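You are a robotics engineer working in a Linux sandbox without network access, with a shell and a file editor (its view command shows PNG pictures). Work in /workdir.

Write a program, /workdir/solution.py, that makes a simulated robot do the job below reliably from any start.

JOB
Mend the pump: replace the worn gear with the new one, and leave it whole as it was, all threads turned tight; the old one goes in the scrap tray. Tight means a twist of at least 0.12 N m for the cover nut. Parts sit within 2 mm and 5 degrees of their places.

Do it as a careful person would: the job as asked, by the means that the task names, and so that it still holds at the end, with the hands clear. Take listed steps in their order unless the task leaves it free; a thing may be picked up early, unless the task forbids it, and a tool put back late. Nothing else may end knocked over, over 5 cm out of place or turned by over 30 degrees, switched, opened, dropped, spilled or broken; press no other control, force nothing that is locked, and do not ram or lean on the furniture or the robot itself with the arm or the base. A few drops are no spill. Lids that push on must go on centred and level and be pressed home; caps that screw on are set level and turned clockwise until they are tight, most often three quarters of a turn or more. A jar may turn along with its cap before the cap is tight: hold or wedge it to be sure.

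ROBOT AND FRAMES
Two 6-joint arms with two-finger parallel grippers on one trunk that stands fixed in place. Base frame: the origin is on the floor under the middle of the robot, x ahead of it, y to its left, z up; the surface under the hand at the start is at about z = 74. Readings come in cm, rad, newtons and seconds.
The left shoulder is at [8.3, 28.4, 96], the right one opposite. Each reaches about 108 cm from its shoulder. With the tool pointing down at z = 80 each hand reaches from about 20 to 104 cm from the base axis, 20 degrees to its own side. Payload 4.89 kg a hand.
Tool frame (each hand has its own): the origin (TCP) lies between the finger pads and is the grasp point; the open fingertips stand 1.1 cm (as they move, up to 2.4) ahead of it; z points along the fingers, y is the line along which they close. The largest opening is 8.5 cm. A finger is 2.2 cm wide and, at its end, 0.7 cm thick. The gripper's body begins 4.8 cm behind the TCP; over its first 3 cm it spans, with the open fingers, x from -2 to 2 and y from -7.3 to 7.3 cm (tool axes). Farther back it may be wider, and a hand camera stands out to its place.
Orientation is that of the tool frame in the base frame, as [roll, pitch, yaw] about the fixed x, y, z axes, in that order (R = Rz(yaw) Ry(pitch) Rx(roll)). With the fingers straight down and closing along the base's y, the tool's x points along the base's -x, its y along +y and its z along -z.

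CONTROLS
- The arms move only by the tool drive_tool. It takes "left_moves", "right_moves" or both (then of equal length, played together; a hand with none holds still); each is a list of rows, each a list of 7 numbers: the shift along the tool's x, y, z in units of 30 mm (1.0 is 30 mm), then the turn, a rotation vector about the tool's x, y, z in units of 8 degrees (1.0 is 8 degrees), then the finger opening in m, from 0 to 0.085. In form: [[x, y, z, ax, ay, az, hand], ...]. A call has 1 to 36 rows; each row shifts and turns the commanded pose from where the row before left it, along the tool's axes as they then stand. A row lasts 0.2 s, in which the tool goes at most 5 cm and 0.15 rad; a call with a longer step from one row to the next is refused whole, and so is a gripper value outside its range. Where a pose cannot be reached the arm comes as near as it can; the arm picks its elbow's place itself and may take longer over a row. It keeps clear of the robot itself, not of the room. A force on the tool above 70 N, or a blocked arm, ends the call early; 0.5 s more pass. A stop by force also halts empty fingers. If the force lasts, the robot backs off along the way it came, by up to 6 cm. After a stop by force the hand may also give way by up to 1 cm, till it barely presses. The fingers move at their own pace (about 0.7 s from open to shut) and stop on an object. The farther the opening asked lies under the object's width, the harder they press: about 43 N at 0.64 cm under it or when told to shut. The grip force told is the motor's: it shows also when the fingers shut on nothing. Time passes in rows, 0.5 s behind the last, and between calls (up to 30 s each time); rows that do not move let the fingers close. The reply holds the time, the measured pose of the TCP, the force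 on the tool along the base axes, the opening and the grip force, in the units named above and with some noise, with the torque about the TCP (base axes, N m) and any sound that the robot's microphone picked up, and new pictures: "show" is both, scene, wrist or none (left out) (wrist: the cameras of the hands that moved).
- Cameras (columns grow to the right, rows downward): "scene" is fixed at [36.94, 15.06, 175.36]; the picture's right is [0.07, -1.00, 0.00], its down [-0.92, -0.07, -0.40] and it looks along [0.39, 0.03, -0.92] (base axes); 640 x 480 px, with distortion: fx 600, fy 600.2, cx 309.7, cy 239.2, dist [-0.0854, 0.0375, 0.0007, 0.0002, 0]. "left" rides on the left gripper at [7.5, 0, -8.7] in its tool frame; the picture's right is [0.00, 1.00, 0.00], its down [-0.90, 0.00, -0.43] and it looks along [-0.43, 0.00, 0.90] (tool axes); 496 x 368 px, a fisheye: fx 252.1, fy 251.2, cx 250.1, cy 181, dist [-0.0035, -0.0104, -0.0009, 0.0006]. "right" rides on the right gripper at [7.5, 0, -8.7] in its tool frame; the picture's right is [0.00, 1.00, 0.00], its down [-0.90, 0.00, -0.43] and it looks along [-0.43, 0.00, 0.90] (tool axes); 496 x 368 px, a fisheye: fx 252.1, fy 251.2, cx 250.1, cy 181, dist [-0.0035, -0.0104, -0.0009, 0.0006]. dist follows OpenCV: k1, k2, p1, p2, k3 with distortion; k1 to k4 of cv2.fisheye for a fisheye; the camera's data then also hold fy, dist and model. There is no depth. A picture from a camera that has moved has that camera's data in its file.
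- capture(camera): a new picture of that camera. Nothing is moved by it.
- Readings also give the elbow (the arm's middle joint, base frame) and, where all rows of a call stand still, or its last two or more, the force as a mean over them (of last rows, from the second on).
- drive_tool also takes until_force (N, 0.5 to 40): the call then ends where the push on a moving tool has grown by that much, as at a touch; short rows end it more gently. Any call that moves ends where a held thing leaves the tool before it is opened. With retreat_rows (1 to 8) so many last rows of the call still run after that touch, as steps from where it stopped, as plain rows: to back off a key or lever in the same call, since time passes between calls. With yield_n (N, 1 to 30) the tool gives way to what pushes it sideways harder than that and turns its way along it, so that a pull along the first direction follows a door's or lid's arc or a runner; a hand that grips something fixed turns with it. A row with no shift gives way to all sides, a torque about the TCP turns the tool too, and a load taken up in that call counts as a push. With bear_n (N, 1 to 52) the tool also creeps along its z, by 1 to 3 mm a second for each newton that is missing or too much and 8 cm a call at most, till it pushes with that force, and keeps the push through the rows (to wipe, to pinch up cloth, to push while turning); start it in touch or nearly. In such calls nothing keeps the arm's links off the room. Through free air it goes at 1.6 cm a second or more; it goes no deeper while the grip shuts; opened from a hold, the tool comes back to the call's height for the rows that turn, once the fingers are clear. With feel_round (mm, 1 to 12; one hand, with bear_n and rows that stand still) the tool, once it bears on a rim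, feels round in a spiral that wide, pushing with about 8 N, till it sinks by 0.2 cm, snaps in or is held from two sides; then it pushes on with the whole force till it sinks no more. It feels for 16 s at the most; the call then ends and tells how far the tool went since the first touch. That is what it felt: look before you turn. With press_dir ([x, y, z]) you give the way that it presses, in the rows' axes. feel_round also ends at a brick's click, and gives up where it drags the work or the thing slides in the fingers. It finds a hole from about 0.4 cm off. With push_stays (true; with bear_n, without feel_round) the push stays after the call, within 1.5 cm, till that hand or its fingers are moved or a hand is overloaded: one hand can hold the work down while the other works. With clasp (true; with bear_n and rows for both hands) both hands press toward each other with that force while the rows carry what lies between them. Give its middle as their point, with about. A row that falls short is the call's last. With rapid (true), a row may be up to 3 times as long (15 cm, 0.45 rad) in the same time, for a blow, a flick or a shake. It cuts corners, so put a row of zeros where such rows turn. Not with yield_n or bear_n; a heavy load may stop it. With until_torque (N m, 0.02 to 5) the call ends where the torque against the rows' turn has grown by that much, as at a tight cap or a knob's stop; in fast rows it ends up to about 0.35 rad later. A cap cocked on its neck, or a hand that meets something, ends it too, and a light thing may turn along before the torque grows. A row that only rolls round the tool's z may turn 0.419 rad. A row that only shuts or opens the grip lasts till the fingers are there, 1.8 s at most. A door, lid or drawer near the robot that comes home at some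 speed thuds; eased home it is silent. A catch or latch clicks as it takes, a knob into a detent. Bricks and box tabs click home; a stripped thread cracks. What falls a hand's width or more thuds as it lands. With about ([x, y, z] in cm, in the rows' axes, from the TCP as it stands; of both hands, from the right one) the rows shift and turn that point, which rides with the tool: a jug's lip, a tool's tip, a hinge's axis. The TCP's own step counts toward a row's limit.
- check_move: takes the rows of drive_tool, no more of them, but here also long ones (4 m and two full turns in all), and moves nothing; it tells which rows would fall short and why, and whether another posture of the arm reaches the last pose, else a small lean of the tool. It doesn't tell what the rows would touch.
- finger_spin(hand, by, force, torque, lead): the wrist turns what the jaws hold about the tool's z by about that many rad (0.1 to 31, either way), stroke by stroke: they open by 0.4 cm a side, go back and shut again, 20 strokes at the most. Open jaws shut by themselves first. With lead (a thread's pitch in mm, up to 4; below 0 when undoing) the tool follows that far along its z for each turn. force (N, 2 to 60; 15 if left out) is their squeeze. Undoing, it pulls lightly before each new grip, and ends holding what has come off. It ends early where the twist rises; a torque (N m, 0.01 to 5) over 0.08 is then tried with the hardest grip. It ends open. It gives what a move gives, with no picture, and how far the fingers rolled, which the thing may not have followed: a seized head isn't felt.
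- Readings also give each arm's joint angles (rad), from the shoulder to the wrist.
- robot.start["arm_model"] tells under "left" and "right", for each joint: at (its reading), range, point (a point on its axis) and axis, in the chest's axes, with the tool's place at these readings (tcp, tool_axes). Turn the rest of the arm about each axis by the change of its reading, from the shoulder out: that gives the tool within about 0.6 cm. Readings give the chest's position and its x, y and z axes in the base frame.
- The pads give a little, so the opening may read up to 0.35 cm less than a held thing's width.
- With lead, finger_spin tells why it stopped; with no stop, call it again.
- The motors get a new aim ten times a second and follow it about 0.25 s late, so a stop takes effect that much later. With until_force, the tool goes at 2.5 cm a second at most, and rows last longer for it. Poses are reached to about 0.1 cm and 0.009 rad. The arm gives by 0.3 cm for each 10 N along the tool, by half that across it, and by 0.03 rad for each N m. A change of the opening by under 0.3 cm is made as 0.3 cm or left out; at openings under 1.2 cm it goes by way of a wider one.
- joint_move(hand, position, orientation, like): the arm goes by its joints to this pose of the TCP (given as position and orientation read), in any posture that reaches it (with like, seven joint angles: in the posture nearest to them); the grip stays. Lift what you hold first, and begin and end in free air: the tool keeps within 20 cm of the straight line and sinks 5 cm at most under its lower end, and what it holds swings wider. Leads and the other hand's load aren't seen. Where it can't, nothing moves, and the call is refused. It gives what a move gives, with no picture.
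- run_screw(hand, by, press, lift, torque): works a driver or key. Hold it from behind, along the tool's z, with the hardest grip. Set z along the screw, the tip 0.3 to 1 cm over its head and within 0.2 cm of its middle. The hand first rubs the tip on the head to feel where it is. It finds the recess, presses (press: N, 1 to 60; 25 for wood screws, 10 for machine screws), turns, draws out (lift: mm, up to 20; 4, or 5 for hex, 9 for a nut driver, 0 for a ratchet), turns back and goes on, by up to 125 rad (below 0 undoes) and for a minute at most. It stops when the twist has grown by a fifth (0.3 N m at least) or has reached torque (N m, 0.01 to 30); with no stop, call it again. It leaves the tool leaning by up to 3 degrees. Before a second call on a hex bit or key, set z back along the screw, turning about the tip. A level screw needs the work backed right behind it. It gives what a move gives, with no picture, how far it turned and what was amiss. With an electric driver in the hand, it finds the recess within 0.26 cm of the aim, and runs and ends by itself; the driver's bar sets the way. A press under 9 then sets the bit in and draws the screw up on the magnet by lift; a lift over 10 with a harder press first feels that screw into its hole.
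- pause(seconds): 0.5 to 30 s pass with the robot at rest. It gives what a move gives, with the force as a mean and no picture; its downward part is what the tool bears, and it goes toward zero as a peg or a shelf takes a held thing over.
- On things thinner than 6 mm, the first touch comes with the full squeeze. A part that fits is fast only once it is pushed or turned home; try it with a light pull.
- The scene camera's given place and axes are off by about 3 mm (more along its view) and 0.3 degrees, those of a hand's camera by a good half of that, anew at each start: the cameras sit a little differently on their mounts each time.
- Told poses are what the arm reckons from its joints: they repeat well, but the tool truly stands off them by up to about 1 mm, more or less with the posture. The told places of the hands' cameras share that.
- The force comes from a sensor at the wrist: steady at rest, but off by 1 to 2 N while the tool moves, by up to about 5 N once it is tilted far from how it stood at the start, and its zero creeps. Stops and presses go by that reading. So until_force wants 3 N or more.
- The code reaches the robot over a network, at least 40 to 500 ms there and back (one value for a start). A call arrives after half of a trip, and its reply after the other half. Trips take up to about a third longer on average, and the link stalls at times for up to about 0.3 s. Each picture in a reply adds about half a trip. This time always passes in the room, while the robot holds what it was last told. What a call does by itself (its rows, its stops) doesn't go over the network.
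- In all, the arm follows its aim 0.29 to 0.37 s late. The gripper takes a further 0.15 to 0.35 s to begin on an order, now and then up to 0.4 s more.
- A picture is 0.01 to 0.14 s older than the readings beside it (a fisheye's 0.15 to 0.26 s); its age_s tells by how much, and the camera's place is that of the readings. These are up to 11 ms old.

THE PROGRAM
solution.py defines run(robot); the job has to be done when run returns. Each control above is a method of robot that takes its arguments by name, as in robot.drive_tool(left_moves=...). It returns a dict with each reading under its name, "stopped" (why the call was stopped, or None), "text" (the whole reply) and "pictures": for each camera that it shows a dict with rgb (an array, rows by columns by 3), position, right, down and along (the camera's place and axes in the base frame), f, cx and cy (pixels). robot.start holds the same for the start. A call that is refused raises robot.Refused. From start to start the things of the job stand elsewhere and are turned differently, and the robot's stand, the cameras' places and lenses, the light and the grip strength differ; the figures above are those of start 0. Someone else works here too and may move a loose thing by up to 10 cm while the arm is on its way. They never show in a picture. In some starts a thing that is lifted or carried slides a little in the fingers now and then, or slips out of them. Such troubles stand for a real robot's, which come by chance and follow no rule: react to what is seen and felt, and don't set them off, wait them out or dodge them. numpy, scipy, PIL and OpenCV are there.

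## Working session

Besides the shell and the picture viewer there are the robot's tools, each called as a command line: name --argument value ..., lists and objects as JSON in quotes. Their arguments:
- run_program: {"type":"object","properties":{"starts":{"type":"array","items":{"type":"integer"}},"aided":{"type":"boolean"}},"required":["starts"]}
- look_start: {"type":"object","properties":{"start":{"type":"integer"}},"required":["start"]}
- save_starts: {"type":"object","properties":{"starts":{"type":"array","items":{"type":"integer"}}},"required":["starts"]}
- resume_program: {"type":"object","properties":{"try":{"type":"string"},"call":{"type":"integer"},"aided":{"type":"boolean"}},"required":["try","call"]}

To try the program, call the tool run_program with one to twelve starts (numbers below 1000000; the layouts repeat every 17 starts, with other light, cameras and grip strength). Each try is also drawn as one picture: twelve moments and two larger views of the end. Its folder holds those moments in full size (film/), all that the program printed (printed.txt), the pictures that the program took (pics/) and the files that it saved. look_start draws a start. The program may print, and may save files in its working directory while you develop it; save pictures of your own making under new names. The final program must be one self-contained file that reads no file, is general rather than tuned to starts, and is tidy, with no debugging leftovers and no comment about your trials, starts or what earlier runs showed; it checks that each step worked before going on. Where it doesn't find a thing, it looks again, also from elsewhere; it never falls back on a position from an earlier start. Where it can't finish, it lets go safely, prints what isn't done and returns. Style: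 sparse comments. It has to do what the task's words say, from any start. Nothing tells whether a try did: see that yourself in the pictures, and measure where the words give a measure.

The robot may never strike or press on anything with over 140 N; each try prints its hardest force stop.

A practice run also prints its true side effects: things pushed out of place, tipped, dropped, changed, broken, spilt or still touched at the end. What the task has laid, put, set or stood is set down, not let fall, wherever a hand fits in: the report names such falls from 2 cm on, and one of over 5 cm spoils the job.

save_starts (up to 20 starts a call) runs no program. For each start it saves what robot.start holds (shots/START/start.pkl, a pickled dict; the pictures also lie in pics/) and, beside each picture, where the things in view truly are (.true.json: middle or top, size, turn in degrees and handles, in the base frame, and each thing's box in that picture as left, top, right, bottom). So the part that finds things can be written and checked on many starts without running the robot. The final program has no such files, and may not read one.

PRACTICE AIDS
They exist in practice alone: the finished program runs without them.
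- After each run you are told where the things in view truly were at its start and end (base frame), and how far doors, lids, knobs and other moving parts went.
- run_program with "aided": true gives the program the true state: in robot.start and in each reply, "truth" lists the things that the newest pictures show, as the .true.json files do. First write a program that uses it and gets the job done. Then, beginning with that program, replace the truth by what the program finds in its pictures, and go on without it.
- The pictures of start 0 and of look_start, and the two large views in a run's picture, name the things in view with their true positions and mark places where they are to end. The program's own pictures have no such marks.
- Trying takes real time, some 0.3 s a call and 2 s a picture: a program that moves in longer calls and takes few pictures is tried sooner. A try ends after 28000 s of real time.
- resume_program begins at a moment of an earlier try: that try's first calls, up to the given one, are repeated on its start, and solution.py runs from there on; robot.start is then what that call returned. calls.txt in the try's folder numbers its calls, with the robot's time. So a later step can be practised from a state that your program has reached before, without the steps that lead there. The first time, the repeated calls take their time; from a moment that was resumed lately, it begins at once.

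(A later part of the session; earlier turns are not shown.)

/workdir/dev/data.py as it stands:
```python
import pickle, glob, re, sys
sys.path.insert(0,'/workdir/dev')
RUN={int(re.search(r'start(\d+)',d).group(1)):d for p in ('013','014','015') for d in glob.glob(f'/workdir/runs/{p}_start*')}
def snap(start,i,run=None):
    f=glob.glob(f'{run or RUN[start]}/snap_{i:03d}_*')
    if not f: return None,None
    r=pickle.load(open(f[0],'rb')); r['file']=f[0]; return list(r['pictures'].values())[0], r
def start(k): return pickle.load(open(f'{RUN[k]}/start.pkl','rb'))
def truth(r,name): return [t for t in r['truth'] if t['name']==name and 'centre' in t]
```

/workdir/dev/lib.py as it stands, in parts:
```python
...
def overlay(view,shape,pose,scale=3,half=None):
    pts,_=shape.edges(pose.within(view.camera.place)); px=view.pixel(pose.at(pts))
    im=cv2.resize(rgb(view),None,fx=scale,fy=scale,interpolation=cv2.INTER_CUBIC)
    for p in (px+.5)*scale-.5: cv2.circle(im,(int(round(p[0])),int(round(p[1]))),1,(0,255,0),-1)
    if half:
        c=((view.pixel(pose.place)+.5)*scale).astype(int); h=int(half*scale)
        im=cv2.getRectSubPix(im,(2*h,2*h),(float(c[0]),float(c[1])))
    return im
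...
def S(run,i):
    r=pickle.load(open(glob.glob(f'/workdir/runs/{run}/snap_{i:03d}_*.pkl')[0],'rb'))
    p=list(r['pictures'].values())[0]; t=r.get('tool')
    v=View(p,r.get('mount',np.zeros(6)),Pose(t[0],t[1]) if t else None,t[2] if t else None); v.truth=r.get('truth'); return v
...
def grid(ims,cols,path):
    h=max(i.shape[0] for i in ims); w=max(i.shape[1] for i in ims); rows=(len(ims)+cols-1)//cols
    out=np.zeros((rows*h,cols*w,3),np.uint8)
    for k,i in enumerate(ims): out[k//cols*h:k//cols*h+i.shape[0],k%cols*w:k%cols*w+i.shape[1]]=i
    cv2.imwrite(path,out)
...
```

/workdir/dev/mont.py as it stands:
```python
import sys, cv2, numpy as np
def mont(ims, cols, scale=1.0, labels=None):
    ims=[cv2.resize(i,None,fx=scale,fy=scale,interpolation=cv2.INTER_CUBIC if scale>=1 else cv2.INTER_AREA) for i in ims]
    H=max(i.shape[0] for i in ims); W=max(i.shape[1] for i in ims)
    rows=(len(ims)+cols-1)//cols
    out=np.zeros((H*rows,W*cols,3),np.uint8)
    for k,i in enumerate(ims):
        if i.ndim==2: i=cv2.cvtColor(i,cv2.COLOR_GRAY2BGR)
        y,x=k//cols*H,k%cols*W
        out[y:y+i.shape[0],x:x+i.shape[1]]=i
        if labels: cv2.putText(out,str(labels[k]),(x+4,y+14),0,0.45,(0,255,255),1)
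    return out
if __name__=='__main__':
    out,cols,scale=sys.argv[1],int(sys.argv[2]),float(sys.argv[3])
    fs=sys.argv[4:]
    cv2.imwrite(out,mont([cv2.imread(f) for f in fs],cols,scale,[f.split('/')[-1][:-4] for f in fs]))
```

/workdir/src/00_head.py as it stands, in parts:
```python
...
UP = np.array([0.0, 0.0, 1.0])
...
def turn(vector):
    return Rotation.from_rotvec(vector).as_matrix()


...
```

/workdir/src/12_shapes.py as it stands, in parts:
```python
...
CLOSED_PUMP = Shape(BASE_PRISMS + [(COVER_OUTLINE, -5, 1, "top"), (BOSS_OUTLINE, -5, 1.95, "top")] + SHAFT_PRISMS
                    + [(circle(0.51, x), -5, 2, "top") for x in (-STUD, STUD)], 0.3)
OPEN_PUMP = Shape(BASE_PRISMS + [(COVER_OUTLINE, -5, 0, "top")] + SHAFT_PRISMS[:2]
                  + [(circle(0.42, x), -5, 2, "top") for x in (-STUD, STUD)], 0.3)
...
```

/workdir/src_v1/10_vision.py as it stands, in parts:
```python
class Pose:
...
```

```bash
cd /workdir; cat > dev/log.sh <<'EOF'
#!/bin/sh
# log.sh run [from [to]]
grep -v " turn \| pull \| entry \|before grip\|nut seat\|pump guess\|pump close\|seen pump\| STOP " runs/$1/debug.txt | sed 's/array//g; s/np.float64//g; s/  */ /g; s/PRINT Could not [^:]*:/!!/; s/recognise/rec/' | awk -v a=${2:-0} -v b=${3:-1e9} '$1>=a && $1<=b' | cut -c1-150
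EOF
chmod +x dev/log.sh; dev/log.sh 019_start8 140 1000
```

```text
 142.7 rec cover nut [(0.57, ([61.19, 31.87, 75.08]), 6, 8.9)]
 142.7 !! no hand can get at the cover nut.
 144.7 STEP take off the first nut
 147.1 rec cover nut [(0.67, ([61.02, 31.66, 76.22]), 7, 6.6)]
 154.1 rec cover nut [(0.51, ([61.21, 31.65, 75. ]), 4, 6.7)]
 154.1 !! no hand can get at the cover nut.
 156.3 STEP take off the first nut
 158.6 rec cover nut [(0.71, ([61.02, 31.76, 76.14]), 6, 8.1)]
 166.6 rec cover nut [(0.51, ([61.24, 31.64, 74.98]), 3, 4.4)]
 166.6 !! no hand can get at the cover nut.
 168.8 STEP take off the first nut
 171.1 rec cover nut [(0.71, ([60.98, 31.63, 76.18]), 7, 7.5)]
 178.9 rec cover nut [(0.54, ([61.2 , 31.69, 75. ]), 4, 6.3)]
 178.9 !! no hand can get at the cover nut.
 180.9 STEP take off the first nut
 183.4 rec cover nut [(0.57, ([61.18, 31.67, 75.07]), 4, 8.5)]
 191.1 rec cover nut [(0.54, ([61.22, 31.77, 75.15]), 6, 8.7)]
 191.1 !! no hand can get at the cover nut.
 193.3 STEP take off the first nut
 195.7 rec cover nut [(0.68, ([61. , 31.67, 76.11]), 5, 7.2)]
 202.5 rec cover nut [(0.64, ([60.98, 31.68, 76.1 ]), 1, 9.4)]
 212.8 gripped cover nut 1.7 [0.02 0.06 0. ] [-0.4 0.6 0.7]
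 214.2 lay cover nut 0 [48.45 31.95 74. ] 0 10 0.3
 220.4 set down True [0.02 0.07 0.43]
 227.1 rec cover nut [(0.62, ([48.47, 32.09, 74.57]), 0, 10.9)]
 233.4 gripped cover nut 1.66 [-0.01 0.01 -0.02] [-0.2 0.6 0.4]
 234.8 lay cover nut 0 [48.45 31.95 74. ] 45 0 0.3
 241.3 set down True [-0.02 -0.02 0.07]
 244.0 STEP take off the second nut
 322.8 lay cover nut 0 [46.95 19.95 74. ] 90 0 0.2
 326.4 DROP cover nut [-6.1 3.1 5.6] -> [((-6.0, 3.2, -4.5), 0), ((7.1, 14.9, -5.7), 0)]
 326.4 SLIP cover nut [60.34 18.82 85.84] [-6.12 3.13 5.63]
 326.4 !! the cover nut slipped out of the fingers.
 328.3 STEP take off the second nut
 332.3 rec cover nut [(0.65, ([60.28, 18.84, 76.3 ]), 5, 55.7)]
 339.9 rec cover nut [(0.66, ([60.37, 18.8 , 76.07]), 6, 54.6)]
 347.8 gripped cover nut 0.0 [-0.05 -0.06 0.43] [-0.1 0.5 1.8]
 349.2 !! the fingers missed the cover nut.
 351.7 STEP take off the second nut
 355.1 rec cover nut [(0.6, ([60.95, 17.95, 76.04]), 6, -3.6)]
 362.8 rec cover nut [(0.53, ([61.13, 17.94, 75.13]), 4, 56.2)]
 362.8 !! no hand can get at the cover nut.
 365.0 STEP take off the second nut
 367.5 rec cover nut [(0.54, ([61.09, 18.02, 75.22]), 8, 54.9)]
 375.1 rec cover nut [(0.54, ([61.17, 17.97, 75.02]), 6, 54.9)]
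 375.1 !! no hand can get at the cover nut.
 377.1 STEP take off the second nut
 379.5 rec cover nut [(0.52, ([61.11, 17.94, 75.13]), 3, 54.1)]
 386.5 rec cover nut [(0.6, ([60.88, 18.01, 76.08]), 6, 54.1)]
 392.9 gripped cover nut 1.7 [ 0.07 -0. 0.02] [ 1. -0.1 1.4]
 394.3 lay cover nut 0 [46.95 21.45 74. ] 30 0 0.3
 400.9 set down True [-0.02 -0.07 0.53]
 403.4 STEP take off the cover
 414.8 gripped cover 2.66 [0.02 0.05 0.01] [0. 0.2 0.8]
 417.6 lay cover 0 [42.45 43.95 74. ] 0 0 1.3
 421.3 DROP cover [0. 0. 5.] -> [((-3.5, 16.5, -5.7), 0), ((0.1, -0.0, 1.0), 0), ((7.1, 14.9, -5.7), 0)]
 421.3 SLIP cover [63.44 24.95 85.25] [0. 0.02 5.05]
 421.3 !! the cover slipped out of the fingers.
 423.1 STEP take off the cover
 426.8 on seat cover 0.78 [ 0.06 -0.03 0.04] 0.0
 438.0 gripped cover 2.66 [ 0.04 0. -0.07] [0.7 0. 0.9]
 440.8 lay cover 0 [42.45 43.95 74. ] 0 0 1.2
 448.2 set down True [0.09 0.06 0.05]
 450.9 STEP put the worn gear in the scrap tray
 456.6 tray [63.3 -8.8]
 463.8 gripped worn gear 1.41 [-0.02 -0.02 -0.02] [ 0.5 -0.2 0.2]
 470.5 DROP worn gear [-2.7 0.1 7.7] -> [((-1.4, -0.6, 1.5), 54)]
 470.5 SLIP worn gear [63.4 22.28 87.94] [-2.67 0.06 7.74]
 470.5 !! the worn gear slipped out of the fingers.
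 472.3 STEP put the worn gear in the scrap tray
 475.3 on seat worn gear 0.06 [0.08 0.18 1.78] 28.0
 475.3 rec worn gear [(0.32, ([63.72, 23.3 , 81.44]), 54, 36.4)]
 489.4 tray [63.3 -8.5]
 493.5 on seat worn gear 0.04 [0.24 0.06 3.63] 12.3
 493.5 rec worn gear [(0.3, ([63.68, 23.32, 81.61]), 54, 36.9)]
 513.2 gripped worn gear 4.22 [0.08 0. 0. ] [0.1 0.4 2.9]
 514.7 lay worn gear 0 [37.95 0.45 74. ] -120 55 0.2
 522.8 set down True [ 0.07 -0.08 0.16]
 530.5 rec worn gear [(0.54, ([38.12, 0.07, 76.66]), 0, 22.2)]
 537.0 gripped worn gear 1.41 [-0.01 0.01 -0.01] [ 0.3 -0.4 0.7]
 542.1 red 0.8614415675297411
 548.8 set down True [ 0.02 -0.09 -0.1 ]
 555.1 rec worn gear [(0.48, ([63.35, -8.63, 76.86]), 2, 18.3)]
 557.9 tray [63.3 -8.5]
 557.9 STEP fit the new gear
 562.2 drive -2.1 0.5115351676940918 [ 1.89 0.02 -1.5 ]
 566.0 rec new gear [(0.56, ([49.96, 10.65, 76.62]), 1, 17.8)]
 572.8 gripped new gear 1.37 [-0.03 0.02 -0.09] [ 0.8 -0.6 0.3]
 579.6 DROP new gear [-2.7 1. 7.7] -> [((-1.6, 0.3, 1.0), 36)]
 579.6 SLIP new gear [62.45 22.27 87.92] [-2.67 1.01 7.71]
 579.6 !! the new gear slipped out of the fingers.
 581.5 STEP fit the new gear
 585.4 drive 0.2 0.5483075976371765 [ 1.89 -0.06 -1.5 ]
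 588.1 on seat new gear 0.26 [ 0.14 0.25 -0.01] 24.5
 588.1 rec new gear [(0.42, ([63.34, 23.04, 80.92]), 36, 152.5)]
 601.3 !! something is in the way at the new gear.
 603.6 STEP fit the new gear
 606.4 drive -0.3 0.49113067984580994 [ 1.9 -0.06 -1.5 ]
 609.2 on seat new gear 0.27 [ 0.16 0.26 -0. ] 23.8
 609.2 rec new gear [(0.43, ([63.37, 23.04, 81. ]), 37, 152.7)]
 622.1 !! something is in the way at the new gear.
 624.4 STEP fit the new gear
 627.8 drive -0.3 0.5376752614974976 [ 1.9 -0.01 -1.5 ]
 630.5 on seat new gear 0.22 [ 0.08 0.28 -0.05] 24.7
 630.5 rec new gear [(0.27, ([63.28, 22.73, 81.12]), 43, 154.5)]
 647.7 gripped new gear 4.44 [ 0.36 -0.08 0.75] [3. 3.2 7.2]
 649.1 lay new gear 43 [42.45 7.95 74. ] -30 27 1.8
 653.1 DROP new gear [-3.5 2.1 7.6] -> [((30.8, 10.1, -4.1), 90), ((30.9, 10.0, -4.1), 90)]
 653.1 SLIP new gear [61.34 21.42 87.78] [-3.52 2.13 7.58]
 653.1 !! the new gear slipped out of the fingers.
 655.0 STEP fit the new gear
 658.4 drive 0.1 0.6850464344024658 [ 1.88 -0.05 -1.5 ]
 661.1 on seat new gear 0.12 [-0.08 -0.16 3.93] 20.3
 661.1 rec new gear [(0.26, ([58.84, 23.88, 81.05]), 78, 61.3)]
 673.7 pump leads [(([61. , 28.1, 82.3]), 0.22), (([64. , 23.1, 77.1]), 0.21), (([63.3, 21.4, 77.5]), 0.21), (([59.2, 25.3, 77.1]), 0.2)]
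 677.0 rec new gear [(0.23, ([58.82, 26.82, 81.08]), 79, -20.3)]
 686.7 on seat new gear 0.05 [-0.17 -0.24 3.9 ] 32.6
 686.7 rec new gear [(0.23, ([62. , 25.1 , 80.75]), 90, -90.4)]
 700.2 leads [(([62.8, -7.2]), 0.45), (([53.7, 53.7]), 0.41), (([56.5, 40.6]), 0.41), (([93.3, 1.5]), 0.41)]
 707.3 rec new gear []
 714.5 rec new gear [(0.5, ([53.32, 56.24, 76.05]), 90, 30.5)]
 726.6 gripped new gear 4.29 [ 0.03 -0.02 0.63] [-0.6 -1.6 8.7]
 728.0 lay new gear 43 [40.95 7.95 74. ] -30 47 1.4
 737.4 set down True [-0.17 -0.15 -0.12]
 744.9 rec new gear [(0.34, ([40.66, 7.9 , 76.41]), 43, -67.7)]
 759.4 gripped new gear 4.29 [ 0.07 0.06 -0.09] [ 0.7 -0.1 0.6]
 760.8 lay new gear 0 [40.66 7.9 74. ] 0 45 1.1
 765.4 set down True [0.04 0.06 0.06]
 772.9 rec new gear [(0.57, ([40.71, 7.94, 76.8 ]), 0, 34.2)]
 779.0 gripped new gear 1.41 [ 0.05 -0.02 -0.02] [ 0.8 -1. 0.6]
 792.9 insert new gear True [0.06 0.01 0.11] [ 1. -0.3 -1.3]
 799.4 on seat new gear 0.68 [ 0.06 -0.03 0.06] 17.2
 799.4 STEP fit the cover
 803.8 rec cover [(0.92, ([41.48, 44.16, 73.97]), 0, 82.5)]
 811.6 gripped cover 2.66 [-0.03 0.05 -0.03] [ 0.5 -0.5 0.6]
 818.2 DROP cover [3.4 3.8 5.3] -> [((-3.5, 16.5, -5.7), 0), ((16.0, 22.5, -5.2), 180), ((7.1, 14.9, -5.7), 0)]
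 818.2 SLIP cover [59.63 28.39 85.52] [3.45 3.82 5.31]
 818.2 !! the cover slipped out of the fingers.
 820.1 STEP fit the cover
 823.7 rec cover [(0.29, ([62.24, 25.76, 81.77]), 11, 88.5)]
 839.0 pump leads [(([63.2, 24.7, 80.2]), 0.48), (([63.2, 24.9, 80.2]), 0.48), (([64.9, 25.2, 75. ]), 0.3), (([59.2, 26.9, 75. ]), 0.3)]
 841.9 on seat cover 0.41 [-0.09 0.19 -0.24] -0.5
 841.9 rec cover [(0.49, ([63.55, 25.01, 79.36]), 13, 89.8)]
 859.9 gripped cover 0.0 [ 0.02 -0.01 0.15] [ 0.7 -1.2 1.5]
 861.3 !! the fingers missed the cover.
 863.6 STEP fit the cover
 867.0 on seat cover 0.42 [-0.15 0.13 -0.23] -0.4
 867.0 rec cover [(0.46, ([63.54, 24.84, 79.49]), 12, 89.3)]
 884.5 gripped cover 0.0 [-0.05 0.05 0.02] [0.6 0.8 0.6]
 885.9 !! the fingers missed the cover.
 888.2 STEP fit the cover
 891.4 on seat cover 0.43 [-0.14 0.11 -0.22] -0.0
 891.4 rec cover [(0.49, ([63.52, 24.93, 79.48]), 7, 90.5)]
 909.7 gripped cover 0.0 [0.01 0.02 0.08] [1.7 2.3 1.5]
 911.1 !! the fingers missed the cover.
 913.4 STEP fit the cover
 916.6 on seat cover 0.43 [-0.01 0.16 -0.2 ] 0.1
 916.6 rec cover [(0.49, ([63.53, 24.98, 79.41]), 12, 89.8)]
 933.5 gripped cover 0.0 [ 0.05 -0. 0.07] [0.9 0.3 0.7]
 935.0 !! the fingers missed the cover.
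 937.5 STEP fit the cover
 940.6 on seat cover 0.44 [-0.07 0.14 -0.24] -0.3
 940.6 rec cover [(0.5, ([63.53, 24.96, 79.42]), 8, 90.0)]
 955.6 gripped cover 0.0 [-0.01 -0.01 -0. ] [0.5 0.4 1. ]
 957.1 !! the fingers missed the cover.
 959.4 STEP fit the cover
 962.4 on seat cover 0.41 [-0.15 0.12 -0.16] 0.8
 962.4 rec cover [(0.49, ([63.51, 25.01, 79.43]), 7, 89.9)]
 977.9 gripped cover 0.0 [ 0.06 -0.07 -0.06] [ 0.7 -0.9 1.5]
 979.4 !! the fingers missed the cover.
 981.9 STEP fit the cover
 985.5 on seat cover 0.44 [-0.07 0.15 -0.26] -0.0
 985.5 rec cover [(0.48, ([63.54, 24.89, 79.44]), 13, 89.5)]
```

```bash
cd /workdir && dev/log.sh 019_start13 130 470 | grep -i "drop\|rec\|grip" | head -14; ls runs/019_start8/*.pkl | xargs -n1 basename | awk -F'[_.]' '{printf "%s:%s ", $2, $4}' | cut -c1-1500; cat > dev/t_a.py <<'EOF'
from lib import *
R='019_start8'
pump=Pose([63.45,24.95,80.2],turn(UP*math.pi/2))
def near(t): 
    fs=sorted(glob.glob(f'runs/{R}/snap_*')); return min(range(len(fs)),key=lambda k:abs(float(fs[k].split('_t')[-1][:-4])-t))
ims=[]
for t,sh in ((337,CLOSED_PUMP),(339.9,CLOSED_PUMP),(588,OPEN_PUMP),(475,OPEN_PUMP)):
    v=S(R,near(t)); ims.append(overlay(v,sh,pump,2,150))
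grid(ims,2,'v/a.png')
EOF
python3 dev/t_a.py
```

```text
 133.3 DROP cover nut [6.6 2.9 5.6] -> [((-6.4, -0.0, 1.4), 0), ((6.3, 3.1, -4.6), 0)]
 141.5 rec cover nut [(0.61, ([70.59, 11.34, 75.71]), 0, 23.4)]
 151.5 rec cover nut [(0.66, ([70.55, 11.33, 75.97]), 5, 21.4)]
 164.0 gripped cover nut 1.72 [ 0.01 -0.06 0.06] [-0.7 0.6 0.5]
 181.4 rec cover nut [(0.62, ([58.47, 11.94, 74.59]), 0, 25.5)]
 189.2 gripped cover nut 1.72 [ 0.06 0. -0. ] [ 0. 0.7 -1.1]
 294.8 DROP cover nut [-6.4 0. 5.6] -> [((-6.4, -0.0, 2.3), 0), ((6.9, 16.5, -5.8), 0)]
 303.0 rec cover nut [(0.5, ([73.64, -1.48, 82.77]), 22, 170.9)]
 314.6 rec cover nut [(0.48, ([73.64, -1.35, 82.74]), 20, -127.0)]
 323.7 gripped cover nut 1.76 [-0.01 -0.03 0. ] [ 0.3 -0.8 0.6]
 347.9 gripped cover 2.68 [ 0.02 -0.05 -0.01] [-0.6 0.2 0.6]
 355.6 DROP cover [-0.1 1.9 5.1] -> [((-12.8, 15.2, -5.8), 0), ((-8.9, 8.8, -4.6), 12), ((6.9, 16.5, -5.8), 0)]
 363.4 rec cover [(0.53, ([73.63, 5.01, 79.2 ]), 9, 89.5)]
 380.3 rec cover [(0.48, ([73.6 , 4.94, 79.44]), 13, 89.3)]
000:t13 001:t14 002:t16 003:t18 004:t19 005:t21 006:t34 007:t36 008:t39 009:t122 010:t123 011:t126 012:t129 013:t130 014:t133 015:t135 016:t138 017:t141 018:t143 019:t146 020:t147 021:t150 022:t152 023:t154 024:t157 025:t159 026:t162 027:t165 028:t167 029:t170 030:t171 031:t174 032:t177 033:t179 034:t182 035:t183 036:t187 037:t190 038:t191 039:t194 040:t196 041:t199 042:t201 043:t202 044:t206 045:t209 046:t226 047:t227 048:t230 049:t248 050:t331 051:t332 052:t335 053:t338 054:t340 055:t343 056:t354 057:t355 058:t358 059:t361 060:t363 061:t366 062:t368 063:t370 064:t374 065:t375 066:t378 067:t380 068:t383 069:t385 070:t386 071:t389 072:t407 073:t425 074:t427 075:t430 076:t457 077:t474 078:t475 079:t489 080:t492 081:t494 082:t506 083:t509 084:t529 085:t530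 086:t533 087:t542 088:t554 089:t555 090:t558 091:t561 092:t562 093:t564 094:t566 095:t569 096:t584 097:t585 098:t587 099:t588 100:t595 101:t598 102:t605 103:t606 104:t608 105:t609 106:t615 107:t619 108:t626 109:t628 110:t629 111:t630 112:t641 113:t643 114:t657 115:t658 116:t660 117:t661 118:t669 119:t670 120:t672 121:t674 122:t675 123:t677 124:t685 125:t687 126:t697 127:t698 128:t700 129:t706 130:t707 131:t713 132:t714 133:t719 134:t722 135:t743 136:t745 137:t751 138:t755 139:t771 140:t773 141:t776 142:t798 143:t799 144:t802 145:t804 146:t807 147:t822 148:t824 149:t834 150:t836 151:t837 152:t839 153:t840 154:t842 155:t856 156:t866 157:t867 158:t881 159:t890 160:t891 161:t905 162:t915 163:t917 164:t929 165:t939 166:t941 167:t9
```

View /workdir/v/a.png

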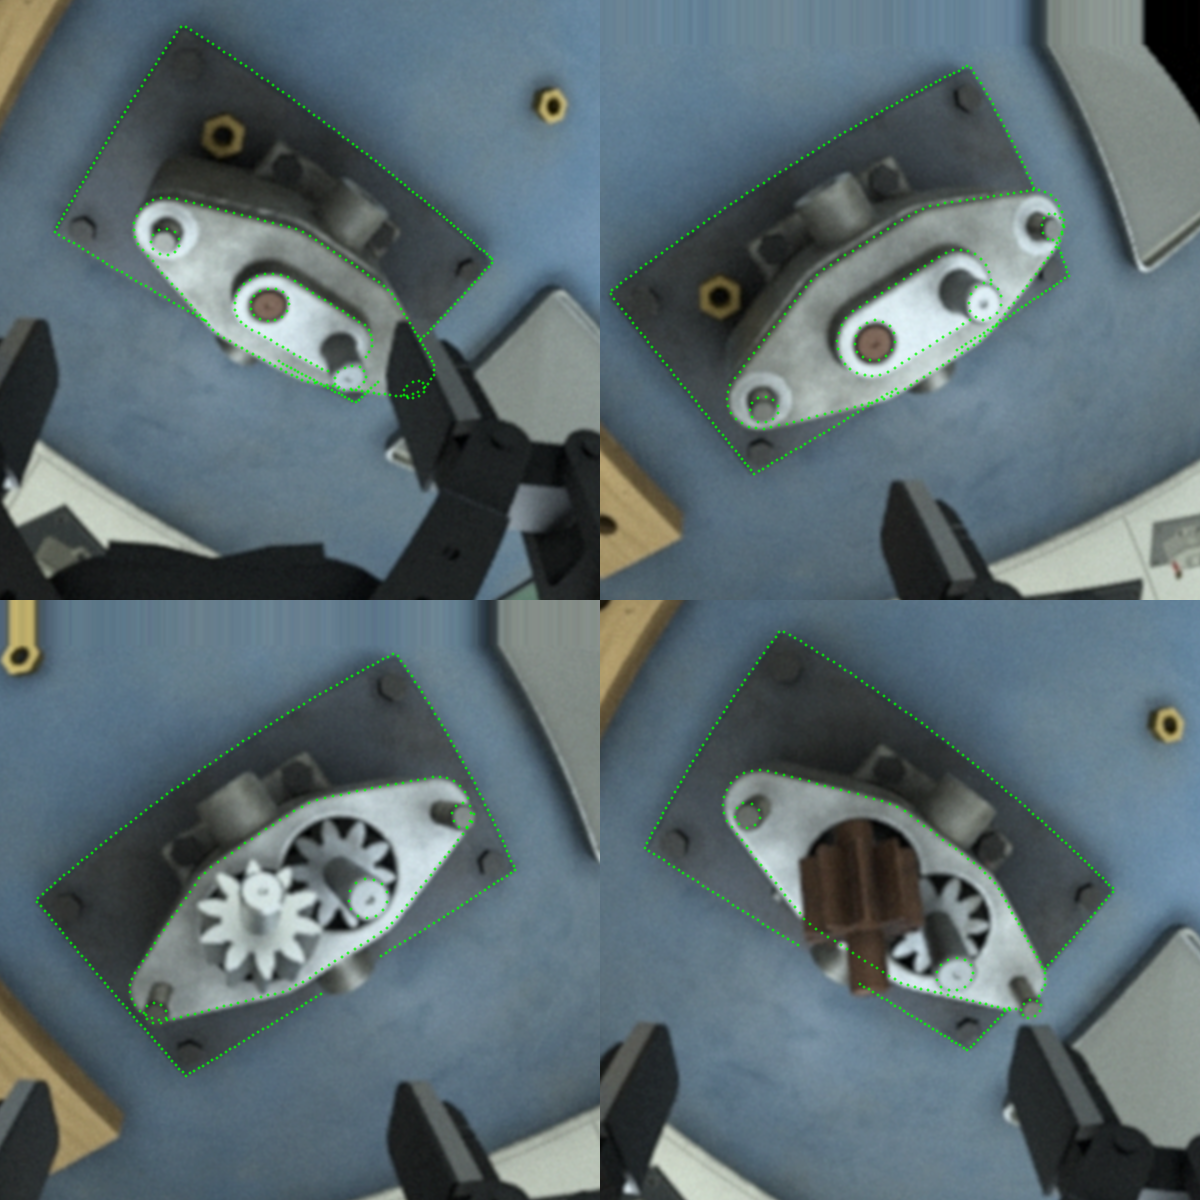

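```bash
cd /workdir; cat mk.sh; wc -l src/*; cat src/00_head.py src/10_vision.py
```

```text
#!/bin/sh
cd /workdir
if [ "$1" = final ]; then cat src/*.py | grep -v '^ *DEBUG(' > solution.py; else cat src/*.py dev/debug.py $1 > solution.py; fi
python3 -m pyflakes solution.py 2>/dev/null; python3 -c "import solution"
   49 src/00_head.py
  338 src/10_vision.py
  106 src/12_shapes.py
  173 src/20_arm.py
  661 src/30_job.py
 1327 total
"""Replace the worn gear of the oil pump. Lengths are in cm, angles in rad."""
import math
from collections import namedtuple

import cv2
import numpy as np
from scipy import fft, ndimage
from scipy.spatial.transform import Rotation

DEG, TURN = math.pi / 180, 2 * math.pi
UP = np.array([0.0, 0.0, 1.0])


class Trouble(Exception):
    """A step that could not be done."""


def turn(vector):
    return Rotation.from_rotvec(vector).as_matrix()


def turn_between(a, b):
    return Rotation.from_matrix(a.T @ b).as_rotvec()


def heading(angle):
    return np.array([math.cos(angle), math.sin(angle), 0.0])


def wrap(angle, period=TURN):
    return (angle + period / 2) % period - period / 2


def pointing_down(yaw):
    """Tool axes with the fingers down and the camera looking toward yaw."""
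    return turn(UP * yaw) @ np.diag([-1.0, 1.0, -1.0])


def lean_and_yaw(axes):
    across = np.cross(-UP, axes[:, 2])
    size = np.linalg.norm(across)
    lean = across / max(size, 1e-9) * math.atan2(size, -axes[2, 2])
    level = turn(-lean) @ axes
    return lean, math.atan2(-level[1, 0], -level[0, 0])


def fingertip(opening):
    """How far the fingertips stand ahead of the TCP."""
    return float(np.interp(opening, [0, 2, 4, 6, 8.5], [2.4, 2.37, 2.2, 1.85, 1.1]))


class Pose:
    def __init__(self, place, axes=np.eye(3), score=0.0):
        self.place, self.axes, self.score = np.array(place, float), axes, score

    def at(self, points):
        return self.place + np.asarray(points, float) @ self.axes.T

    def within(self, points):
        return (points - self.place) @ self.axes

    def __matmul__(self, other):
        return Pose(self.at(other.place), self.axes @ other.axes)

    def inverse(self):
        return Pose(-self.place @ self.axes, self.axes.T)

    def nudged(self, change):
        return Pose(self.place + change[:3], turn(change[3:]) @ self.axes)

    @property
    def yaw(self):
        return math.atan2(self.axes[1, 0], self.axes[0, 0])

    @property
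    def tilt(self):
        return math.acos(np.clip(self.axes[2, 2], -1, 1))


def best_first(pose):
    return -pose.score


class View:
    """A picture and its camera; mount is the camera's error in its own axes."""

    def __init__(self, picture, mount=np.zeros(6), tool=None, width=None):
        self.tool, self.width = tool, width
        self.image = np.log(np.asarray(picture["rgb"], np.float32) + 25)
        u, _, v = np.linalg.svd(np.array([picture["right"], picture["down"], picture["along"]], float).T)
        self.told = Pose(picture["position"], u @ v)
        self.focal = np.array([picture["f"], picture.get("fy", picture["f"])])
        self.centre = np.array([picture["cx"], picture["cy"]])
        self.dist = list(picture.get("dist", [])) + [0.0] * 5
        self.fisheye = picture.get("model") == "fisheye"
        self.set_mount(mount)

    def set_mount(self, mount):
        self.camera = Pose(self.told.at(mount[:3]), self.told.axes @ turn(mount[3:]))

    def pixel(self, points):
        q, k = self.camera.within(points), self.dist
        if self.fisheye:
            r = np.maximum(np.hypot(q[..., 0], q[..., 1]), 1e-9)
            angle = np.arctan2(r, q[..., 2])
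            s = np.minimum(angle, 1.4) ** 2
            flat = q[..., :2] * (angle * (1 + s * (k[0] + s * (k[1] + s * (k[2] + s * k[3])))) / r)[..., None]
        else:
            x, y = np.moveaxis(q[..., :2] / np.maximum(q[..., 2:], 1e-3), -1, 0)
            s = x * x + y * y
            g = 1 + s * (k[0] + s * (k[1] + s * k[4]))
            flat = np.stack([x * g + 2 * k[2] * x * y + k[3] * (s + 2 * x * x),
                             y * g + 2 * k[3] * x * y + k[2] * (s + 2 * y * y)], -1)
        return flat * self.focal + self.centre

    def shows(self, points, margin=4):
        """Which points lie in the picture and are not behind the camera's own gripper."""
        pixels = self.pixel(points)
        shown = ((pixels > margin) & (pixels < np.array(self.image.shape[1::-1]) - 1 - margin)).all(-1)
        shown &= np.linalg.norm((pixels - self.centre) / self.focal, axis=-1) < 1.0
        if self.tool:
            eye = self.tool.within(self.camera.place)
            rays = self.tool.within(points) - eye
            for face in (1.3, 0.0, -1.3):
                share = (face - eye[0]) / np.minimum(rays[..., 0], -1e-6)
                gap = np.abs(eye[1] + share * rays[..., 1]) - self.width / 2
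                back = fingertip(self.width) + 0.2 - eye[2] - share * rays[..., 2]
                shown &= (share > 1) | (back < 0) | (gap > 1.1 + 0.6 * back) | ((gap < -0.1) & (back < 5))
        return shown

    def colours(self, pixels):
        return cv2.remap(self.image, pixels.astype(np.float32), None, cv2.INTER_CUBIC, borderMode=cv2.BORDER_REPLICATE)

    def plan(self, points):
        """The colours at a grid of points, and where they are in sight."""
        return self.colours(self.pixel(points)), self.shows(points)

    def tint(self, points):
        """The colour at these points, measured against that of the grey fingers."""
        fingers = self.tool.at([(1.1, side * (self.width / 2 + 0.35), fingertip(self.width) - back)
                                for side in (-1, 1) for back in np.arange(0.4, 3, 0.2)])
        seen, grey = (np.median(self.colours(self.pixel(p)[None])[0], axis=0) for p in (points, fingers))
        return seen - grey


def level_grid(centre, count, cell):
    steps = (np.arange(count) - count // 2) * cell
    return centre + np.stack(np.meshgrid(steps, steps, [0.0], indexing="ij"), -1)[:, :, 0]


def circle(radius, x=0.0, y=0.0, corners=48):
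    angles = np.arange(corners) * 2 * math.pi / corners
    return np.stack([x + radius * np.cos(angles), y + radius * np.sin(angles)], -1)


def hull(*outlines):
    points = np.concatenate(outlines)
    return points[cv2.convexHull(points.astype(np.float32), returnPoints=False)[:, 0]]


def rectangle(half_x, half_y):
    return np.array([[1, 1], [-1, 1], [-1, -1], [1, -1]]) * [half_x, half_y]


def along_outline(outline, spacing):
    """Evenly spread points of a closed outline, and its direction at each."""
    sides = np.roll(outline, -1, 0) - outline
    lengths = np.linalg.norm(sides, axis=1)
    ends = np.cumsum(lengths)
    count = max(8, round(ends[-1] / spacing))
    way = (np.arange(count) + 0.5) * ends[-1] / count
    side = np.searchsorted(ends, way)
    directions = sides[side] / lengths[side, None]
    return outline[side] + directions * (way - ends[side] + lengths[side])[:, None], directions


class Shape:
    """A solid of upright prisms (outline, bottom, top, marks); later ones replace earlier ones.

    The marks name the edges that show in pictures (top, bottom, sides) and whether it is a hole.
    """
    CELL = 0.04

    def __init__(self, prisms, spacing=0.2):
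        self.prisms, self.spacing = prisms, spacing
        self.half = int(max(np.abs(prism[0]).max() for prism in prisms) / self.CELL) + 4
        self.top = np.full((2 * self.half + 1,) * 2, -99, np.float32)
        self.bottom = -self.top
        rims = []
        for outline, bottom, top, marks in prisms:
            corners = [np.round((outline[:, ::-1] / self.CELL + self.half) * 16).astype(np.int32)]
            cv2.fillPoly(self.top, corners, bottom if "hole" in marks else top, shift=4)
            cv2.fillPoly(self.bottom, corners, bottom, shift=4)
            points, directions = along_outline(outline, spacing)
            for z in [top] * ("top" in marks) + [bottom] * ("bottom" in marks):
                rims.append(np.c_[points, np.full(len(points), z), directions, np.zeros(len(points))])
        self.top = cv2.erode(self.top, np.ones((3, 3), np.uint8)) - 0.05
        self.bottom = cv2.dilate(self.bottom, np.ones((3, 3), np.uint8)) + 0.05
        self.rims = np.concatenate(rims)
        self.corners = np.array([[*point, z] for prism in prisms for point in prism[0] for z in prism[1:3]])
        self.radius = np.linalg.norm(self.corners, axis=1).max()
        self.steps = np.cumsum(np.linspace(0.1, self.radius / 6, 20))

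    def contains(self, points):
        i, j = (np.clip(np.rint(points[..., k] / self.CELL).astype(int) + self.half, 0, 2 * self.half) for k in (0, 1))
        return (points[..., 2] < self.top[i, j]) & (points[..., 2] > self.bottom[i, j])

    def resting(self, place, axes):
        """The pose with these axes in which the shape stands on the level of place, above it."""
        return Pose(place - UP * (self.corners @ axes[2]).min(), axes)

    def edges(self, eye):
        """Points and directions of the edges that show from the eye, in the shape's own frame."""
        found = [self.rims]
        for outline, bottom, top, marks in self.prisms:
            if "sides" in marks:
                sides, rays = np.roll(outline, -1, 0) - outline, eye[:2] - outline
                facing = sides[:, 0] * rays[:, 1] - sides[:, 1] * rays[:, 0] > 0
                corners = outline[facing != np.roll(facing, 1)]
                heights = np.arange(bottom + self.spacing / 2, top, self.spacing)
                lines = np.zeros((len(corners), len(heights), 6))
                lines[..., :2], lines[..., 2], lines[..., 5] = corners[:, None], heights, 1
                found.append(lines.reshape(-1, 6))
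        found = np.concatenate(found)
        rays = eye - found[:, :3]
        rays /= np.linalg.norm(rays, axis=1, keepdims=True)
        hidden = self.contains(found[:, None, :3] + rays[:, None] * self.steps[:, None]).any(1)
        end_on = np.abs((rays * found[:, 3:]).sum(1)) > 0.93
        found = found[~hidden & ~end_on]
        return found[:, :3], found[:, 3:]


def gradients(image, sigma):
    """Gradient direction as a doubled angle, and its squared strength, summed over the colours."""
    smooth = cv2.GaussianBlur(image, (0, 0), sigma)
    slope = (cv2.Sobel(smooth, -1, 0, 1) + 1j * cv2.Sobel(smooth, -1, 1, 0)) / 8
    return (slope ** 2).mean(-1), (np.abs(slope) ** 2).mean(-1)


def scan(views, shape, guesses, reach, cell):
    """Slide each guessed pose up to reach along x and y. Returns the best pose of each, best first."""
    centre = np.mean([guess.place for guess in guesses], axis=0)
    span = int(reach / cell)
    count = fft.next_fast_len(2 * int(span + 1.25 * shape.radius / cell) + 1)
    spectra = []
    for view in views:
        image, shown = view.plan(level_grid(centre, count, cell))
        direction, strength = gradients(image, 0.7)
        field = direction / (strength + 3 * np.median(strength) + 0.012 ** 2) * shown
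        spectra.append(fft.fft2(ndimage.gaussian_filter(field, 0.6).astype(np.complex64)))
    shifts = np.arange(-span, span + 1)
    results = []
    for guess in guesses:
        total = 0
        for view, spectrum in zip(views, spectra):
            eye = view.camera.place
            points, directions = shape.edges(guess.within(eye))
            rays, directions = guess.at(points) - eye, directions @ guess.axes.T
            cast = eye + rays * ((centre[2] - eye[2]) / rays[:, 2:]) - centre
            along = directions - rays * (directions[:, 2:] / rays[:, 2:])
            along = along[:, 0] + 1j * along[:, 1]
            weights = -along ** 2 / np.maximum(np.abs(along) ** 2, 0.6)
            template = np.zeros((count, count), np.complex64)
            np.add.at(template, tuple((np.rint(cast[:, :2] / cell).astype(int).T + count // 2) % count), weights)
            total = total + spectrum * fft.fft2(template).conj() / np.float32(np.abs(weights).sum() + 1e-6)
        scores = fft.ifft2(total).real[np.ix_(shifts, shifts)] / len(views)
        i, j = np.unravel_index(scores.argmax(), scores.shape)
        results.append(Pose(guess.place + [shifts[i] * cell, shifts[j] * cell, 0], guess.axes, float(scores[i, j])))
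    return sorted(results, key=best_first)


def match_edges(view, shape, pose, reach):
    """For each edge point: the picture's nearest strong edge across it, within reach pixels."""
    points, directions = shape.edges(pose.within(view.camera.place))
    pixels = view.pixel(pose.at(points))
    along = view.pixel(pose.at(points + 0.01 * directions)) - pixels
    keep = view.shows(pose.at(points), reach + 2)
    points, pixels, along = points[keep], pixels[keep], along[keep]
    if not len(points):
        return points, pixels, pixels, np.zeros(0)
    along /= np.linalg.norm(along, axis=1, keepdims=True)
    normals = along[:, ::-1] * [1, -1]
    offsets = np.arange(-reach - 1, reach + 1.01, 0.25)
    strips = [view.colours((pixels + along * k)[:, None] + normals[:, None] * offsets[:, None]) for k in (-1, 0, 1)]
    slope = np.sqrt((ndimage.gaussian_filter1d(sum(strips) / 3, 2.0, axis=1, order=1) ** 2).mean(-1)) * 4
    before, here, after = slope[:, 3:-5], slope[:, 4:-4], slope[:, 5:-3]
    peaks = (here > before) & (here >= after)
    merit = peaks * here / (here + 0.06) * np.exp(-0.5 * (offsets[4:-4] / (0.7 * reach)) ** 2)
    best = np.arange(len(points)), merit.argmax(1)
    a, b, c = before[best], here[best], after[best]
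    shift = offsets[4:-4][best[1]] + 0.125 * (c - a) / np.maximum(2 * b - a - c, 1e-6) * peaks[best]
    return points, pixels + normals * shift[:, None], normals, peaks[best] * b ** 2 / (b ** 2 + 0.03 ** 2)


def fit(views, shape, pose, doubt, mount_doubt=None, reaches=(5, 4, 3, 2, 2, 2)):
    """Move a pose onto the pictures' edges, and score it.

    doubt holds how far each of the three shifts and turns may be off. With mount_doubt the error
    of the camera's mount is fitted as well, and left in the views. Returns the pose and that error.
    """
    spread = np.r_[doubt, np.zeros(6) if mount_doubt is None else mount_doubt]
    free = np.flatnonzero(spread)
    state = np.zeros(12)

    def misses(state):
        moved = pose.nudged(state[:6])
        if mount_doubt is not None:
            for view in views:
                view.set_mount(state[6:])
        return np.concatenate([((view.pixel(moved.at(points)) - pixels) * normals).sum(1)
                               for view, (points, pixels, normals, _) in zip(views, matches)])

    for reach in reaches:
        matches = [match_edges(view, shape, pose.nudged(state[:6]), reach) for view in views]
        trust = np.concatenate([match[3] for match in matches])
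        if len(trust) < 12:
            return Pose(pose.place, pose.axes), state[6:]
        miss = misses(state)
        slopes = np.stack([(misses(state + 1e-4 * np.eye(12)[k]) - miss) / 1e-4 for k in free], 1)
        change = np.zeros(len(free))
        for _ in range(4):
            weights = 0.2 * trust / (1 + ((miss + slopes @ change) / (0.35 * reach)) ** 2) ** 2
            change = -np.linalg.solve((slopes.T * weights) @ slopes + np.diag(spread[free] ** -2),
                                      slopes.T @ (weights * miss) + state[free] / spread[free] ** 2)
        state[free] += change
        misses(state)
    result = pose.nudged(state[:6])
    result.score = scan(views, shape, [result], 0, 0.08)[0].score
    return result, state[6:]


def sweep(views, shape, attitudes, centre, reach, cell):
    """Scan a wide area tile by tile. Returns the best pose of each tile, best first."""
    steps = np.arange(-math.ceil(reach / 20 - 0.5), math.ceil(reach / 20 + 0.5)) * 20.0
    best = [scan(views, shape, [Pose(centre + [x, y, 0], axes) for axes in attitudes], 10.5, cell)[0]
            for x in steps for y in steps]
    return sorted(best, key=best_first)


def clumps(views, centre, reach, radius):
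    """Places where edges of all directions crowd within the radius and few lie around. Best first."""
    cell = radius / 13
    grid = level_grid(centre, int(2 * reach / cell), cell)
    distance = np.hypot(*np.mgrid[-29:30, -29:30]) / 13
    disc, ring = distance < 1, (distance > 1.6) & (distance < 2.2)
    mean = lambda image, over: cv2.filter2D(image.astype(np.float32), -1, over / over.sum())
    total, witnesses = 0, 0.5
    for view in views:
        image, shown = view.plan(grid)
        direction, strength = gradients(image, 0.8)
        scale = shown / (strength + 3 * np.median(strength) + 0.02 ** 2)
        straight = np.hypot(mean(direction.real * scale, disc), mean(direction.imag * scale, disc))
        shown = mean(shown, disc) > 0.99
        total += shown * (mean(strength * scale, disc) - straight - 0.7 * mean(strength * scale, ring))
        witnesses += shown
    score = total / witnesses
    peaks = (score == ndimage.maximum_filter(score, 31)) & (score > 0.08)
    return sorted((Pose(place, score=s) for place, s in zip(grid[peaks], score[peaks])), key=best_first)


def bare_table(view, grid):
    """For each point of a grid on the table, how far the nearest thing or edge is."""
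    image, shown = view.plan(grid)
    _, strength = gradients(image, 1.2)
    faint = strength > max(0.014 ** 2, 10 * np.median(strength[shown]))
    edges = ndimage.binary_propagation(faint & (strength > 0.03 ** 2), mask=faint)
    room = ndimage.distance_transform_edt(np.pad(shown & ~edges, 1))[1:-1, 1:-1] * (grid[1, 0, 0] - grid[0, 0, 0])
    patches, _ = ndimage.label(room > 1.2)
    return room * (patches == np.argmax(np.bincount(patches.ravel(), (patches > 0).ravel())))


def redness(view, grid):
    image, shown = view.plan(grid)
    red, green, blue = np.moveaxis(cv2.GaussianBlur(image, (0, 0), 1), -1, 0)
    return shown & (red - np.maximum(green, 2 * green - blue) > 0.2), shown


def red_tray(view, centre):
    """The outline of a red thing of the scrap tray's size at the level of centre, or None."""
    grid = level_grid(centre, 400, 0.3)
    patches, count = ndimage.label(ndimage.binary_closing(redness(view, grid)[0], iterations=2))
    for label in range(1, count + 1):
        points = grid[patches == label][:, :2].astype(np.float32)
        box = cv2.minAreaRect(points)
        if 11 < min(box[1]) < 18 and 14 < max(box[1]) < 21 and len(points) * 0.3 ** 2 > 130:
            return cv2.boxPoints(box)
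    return None
```

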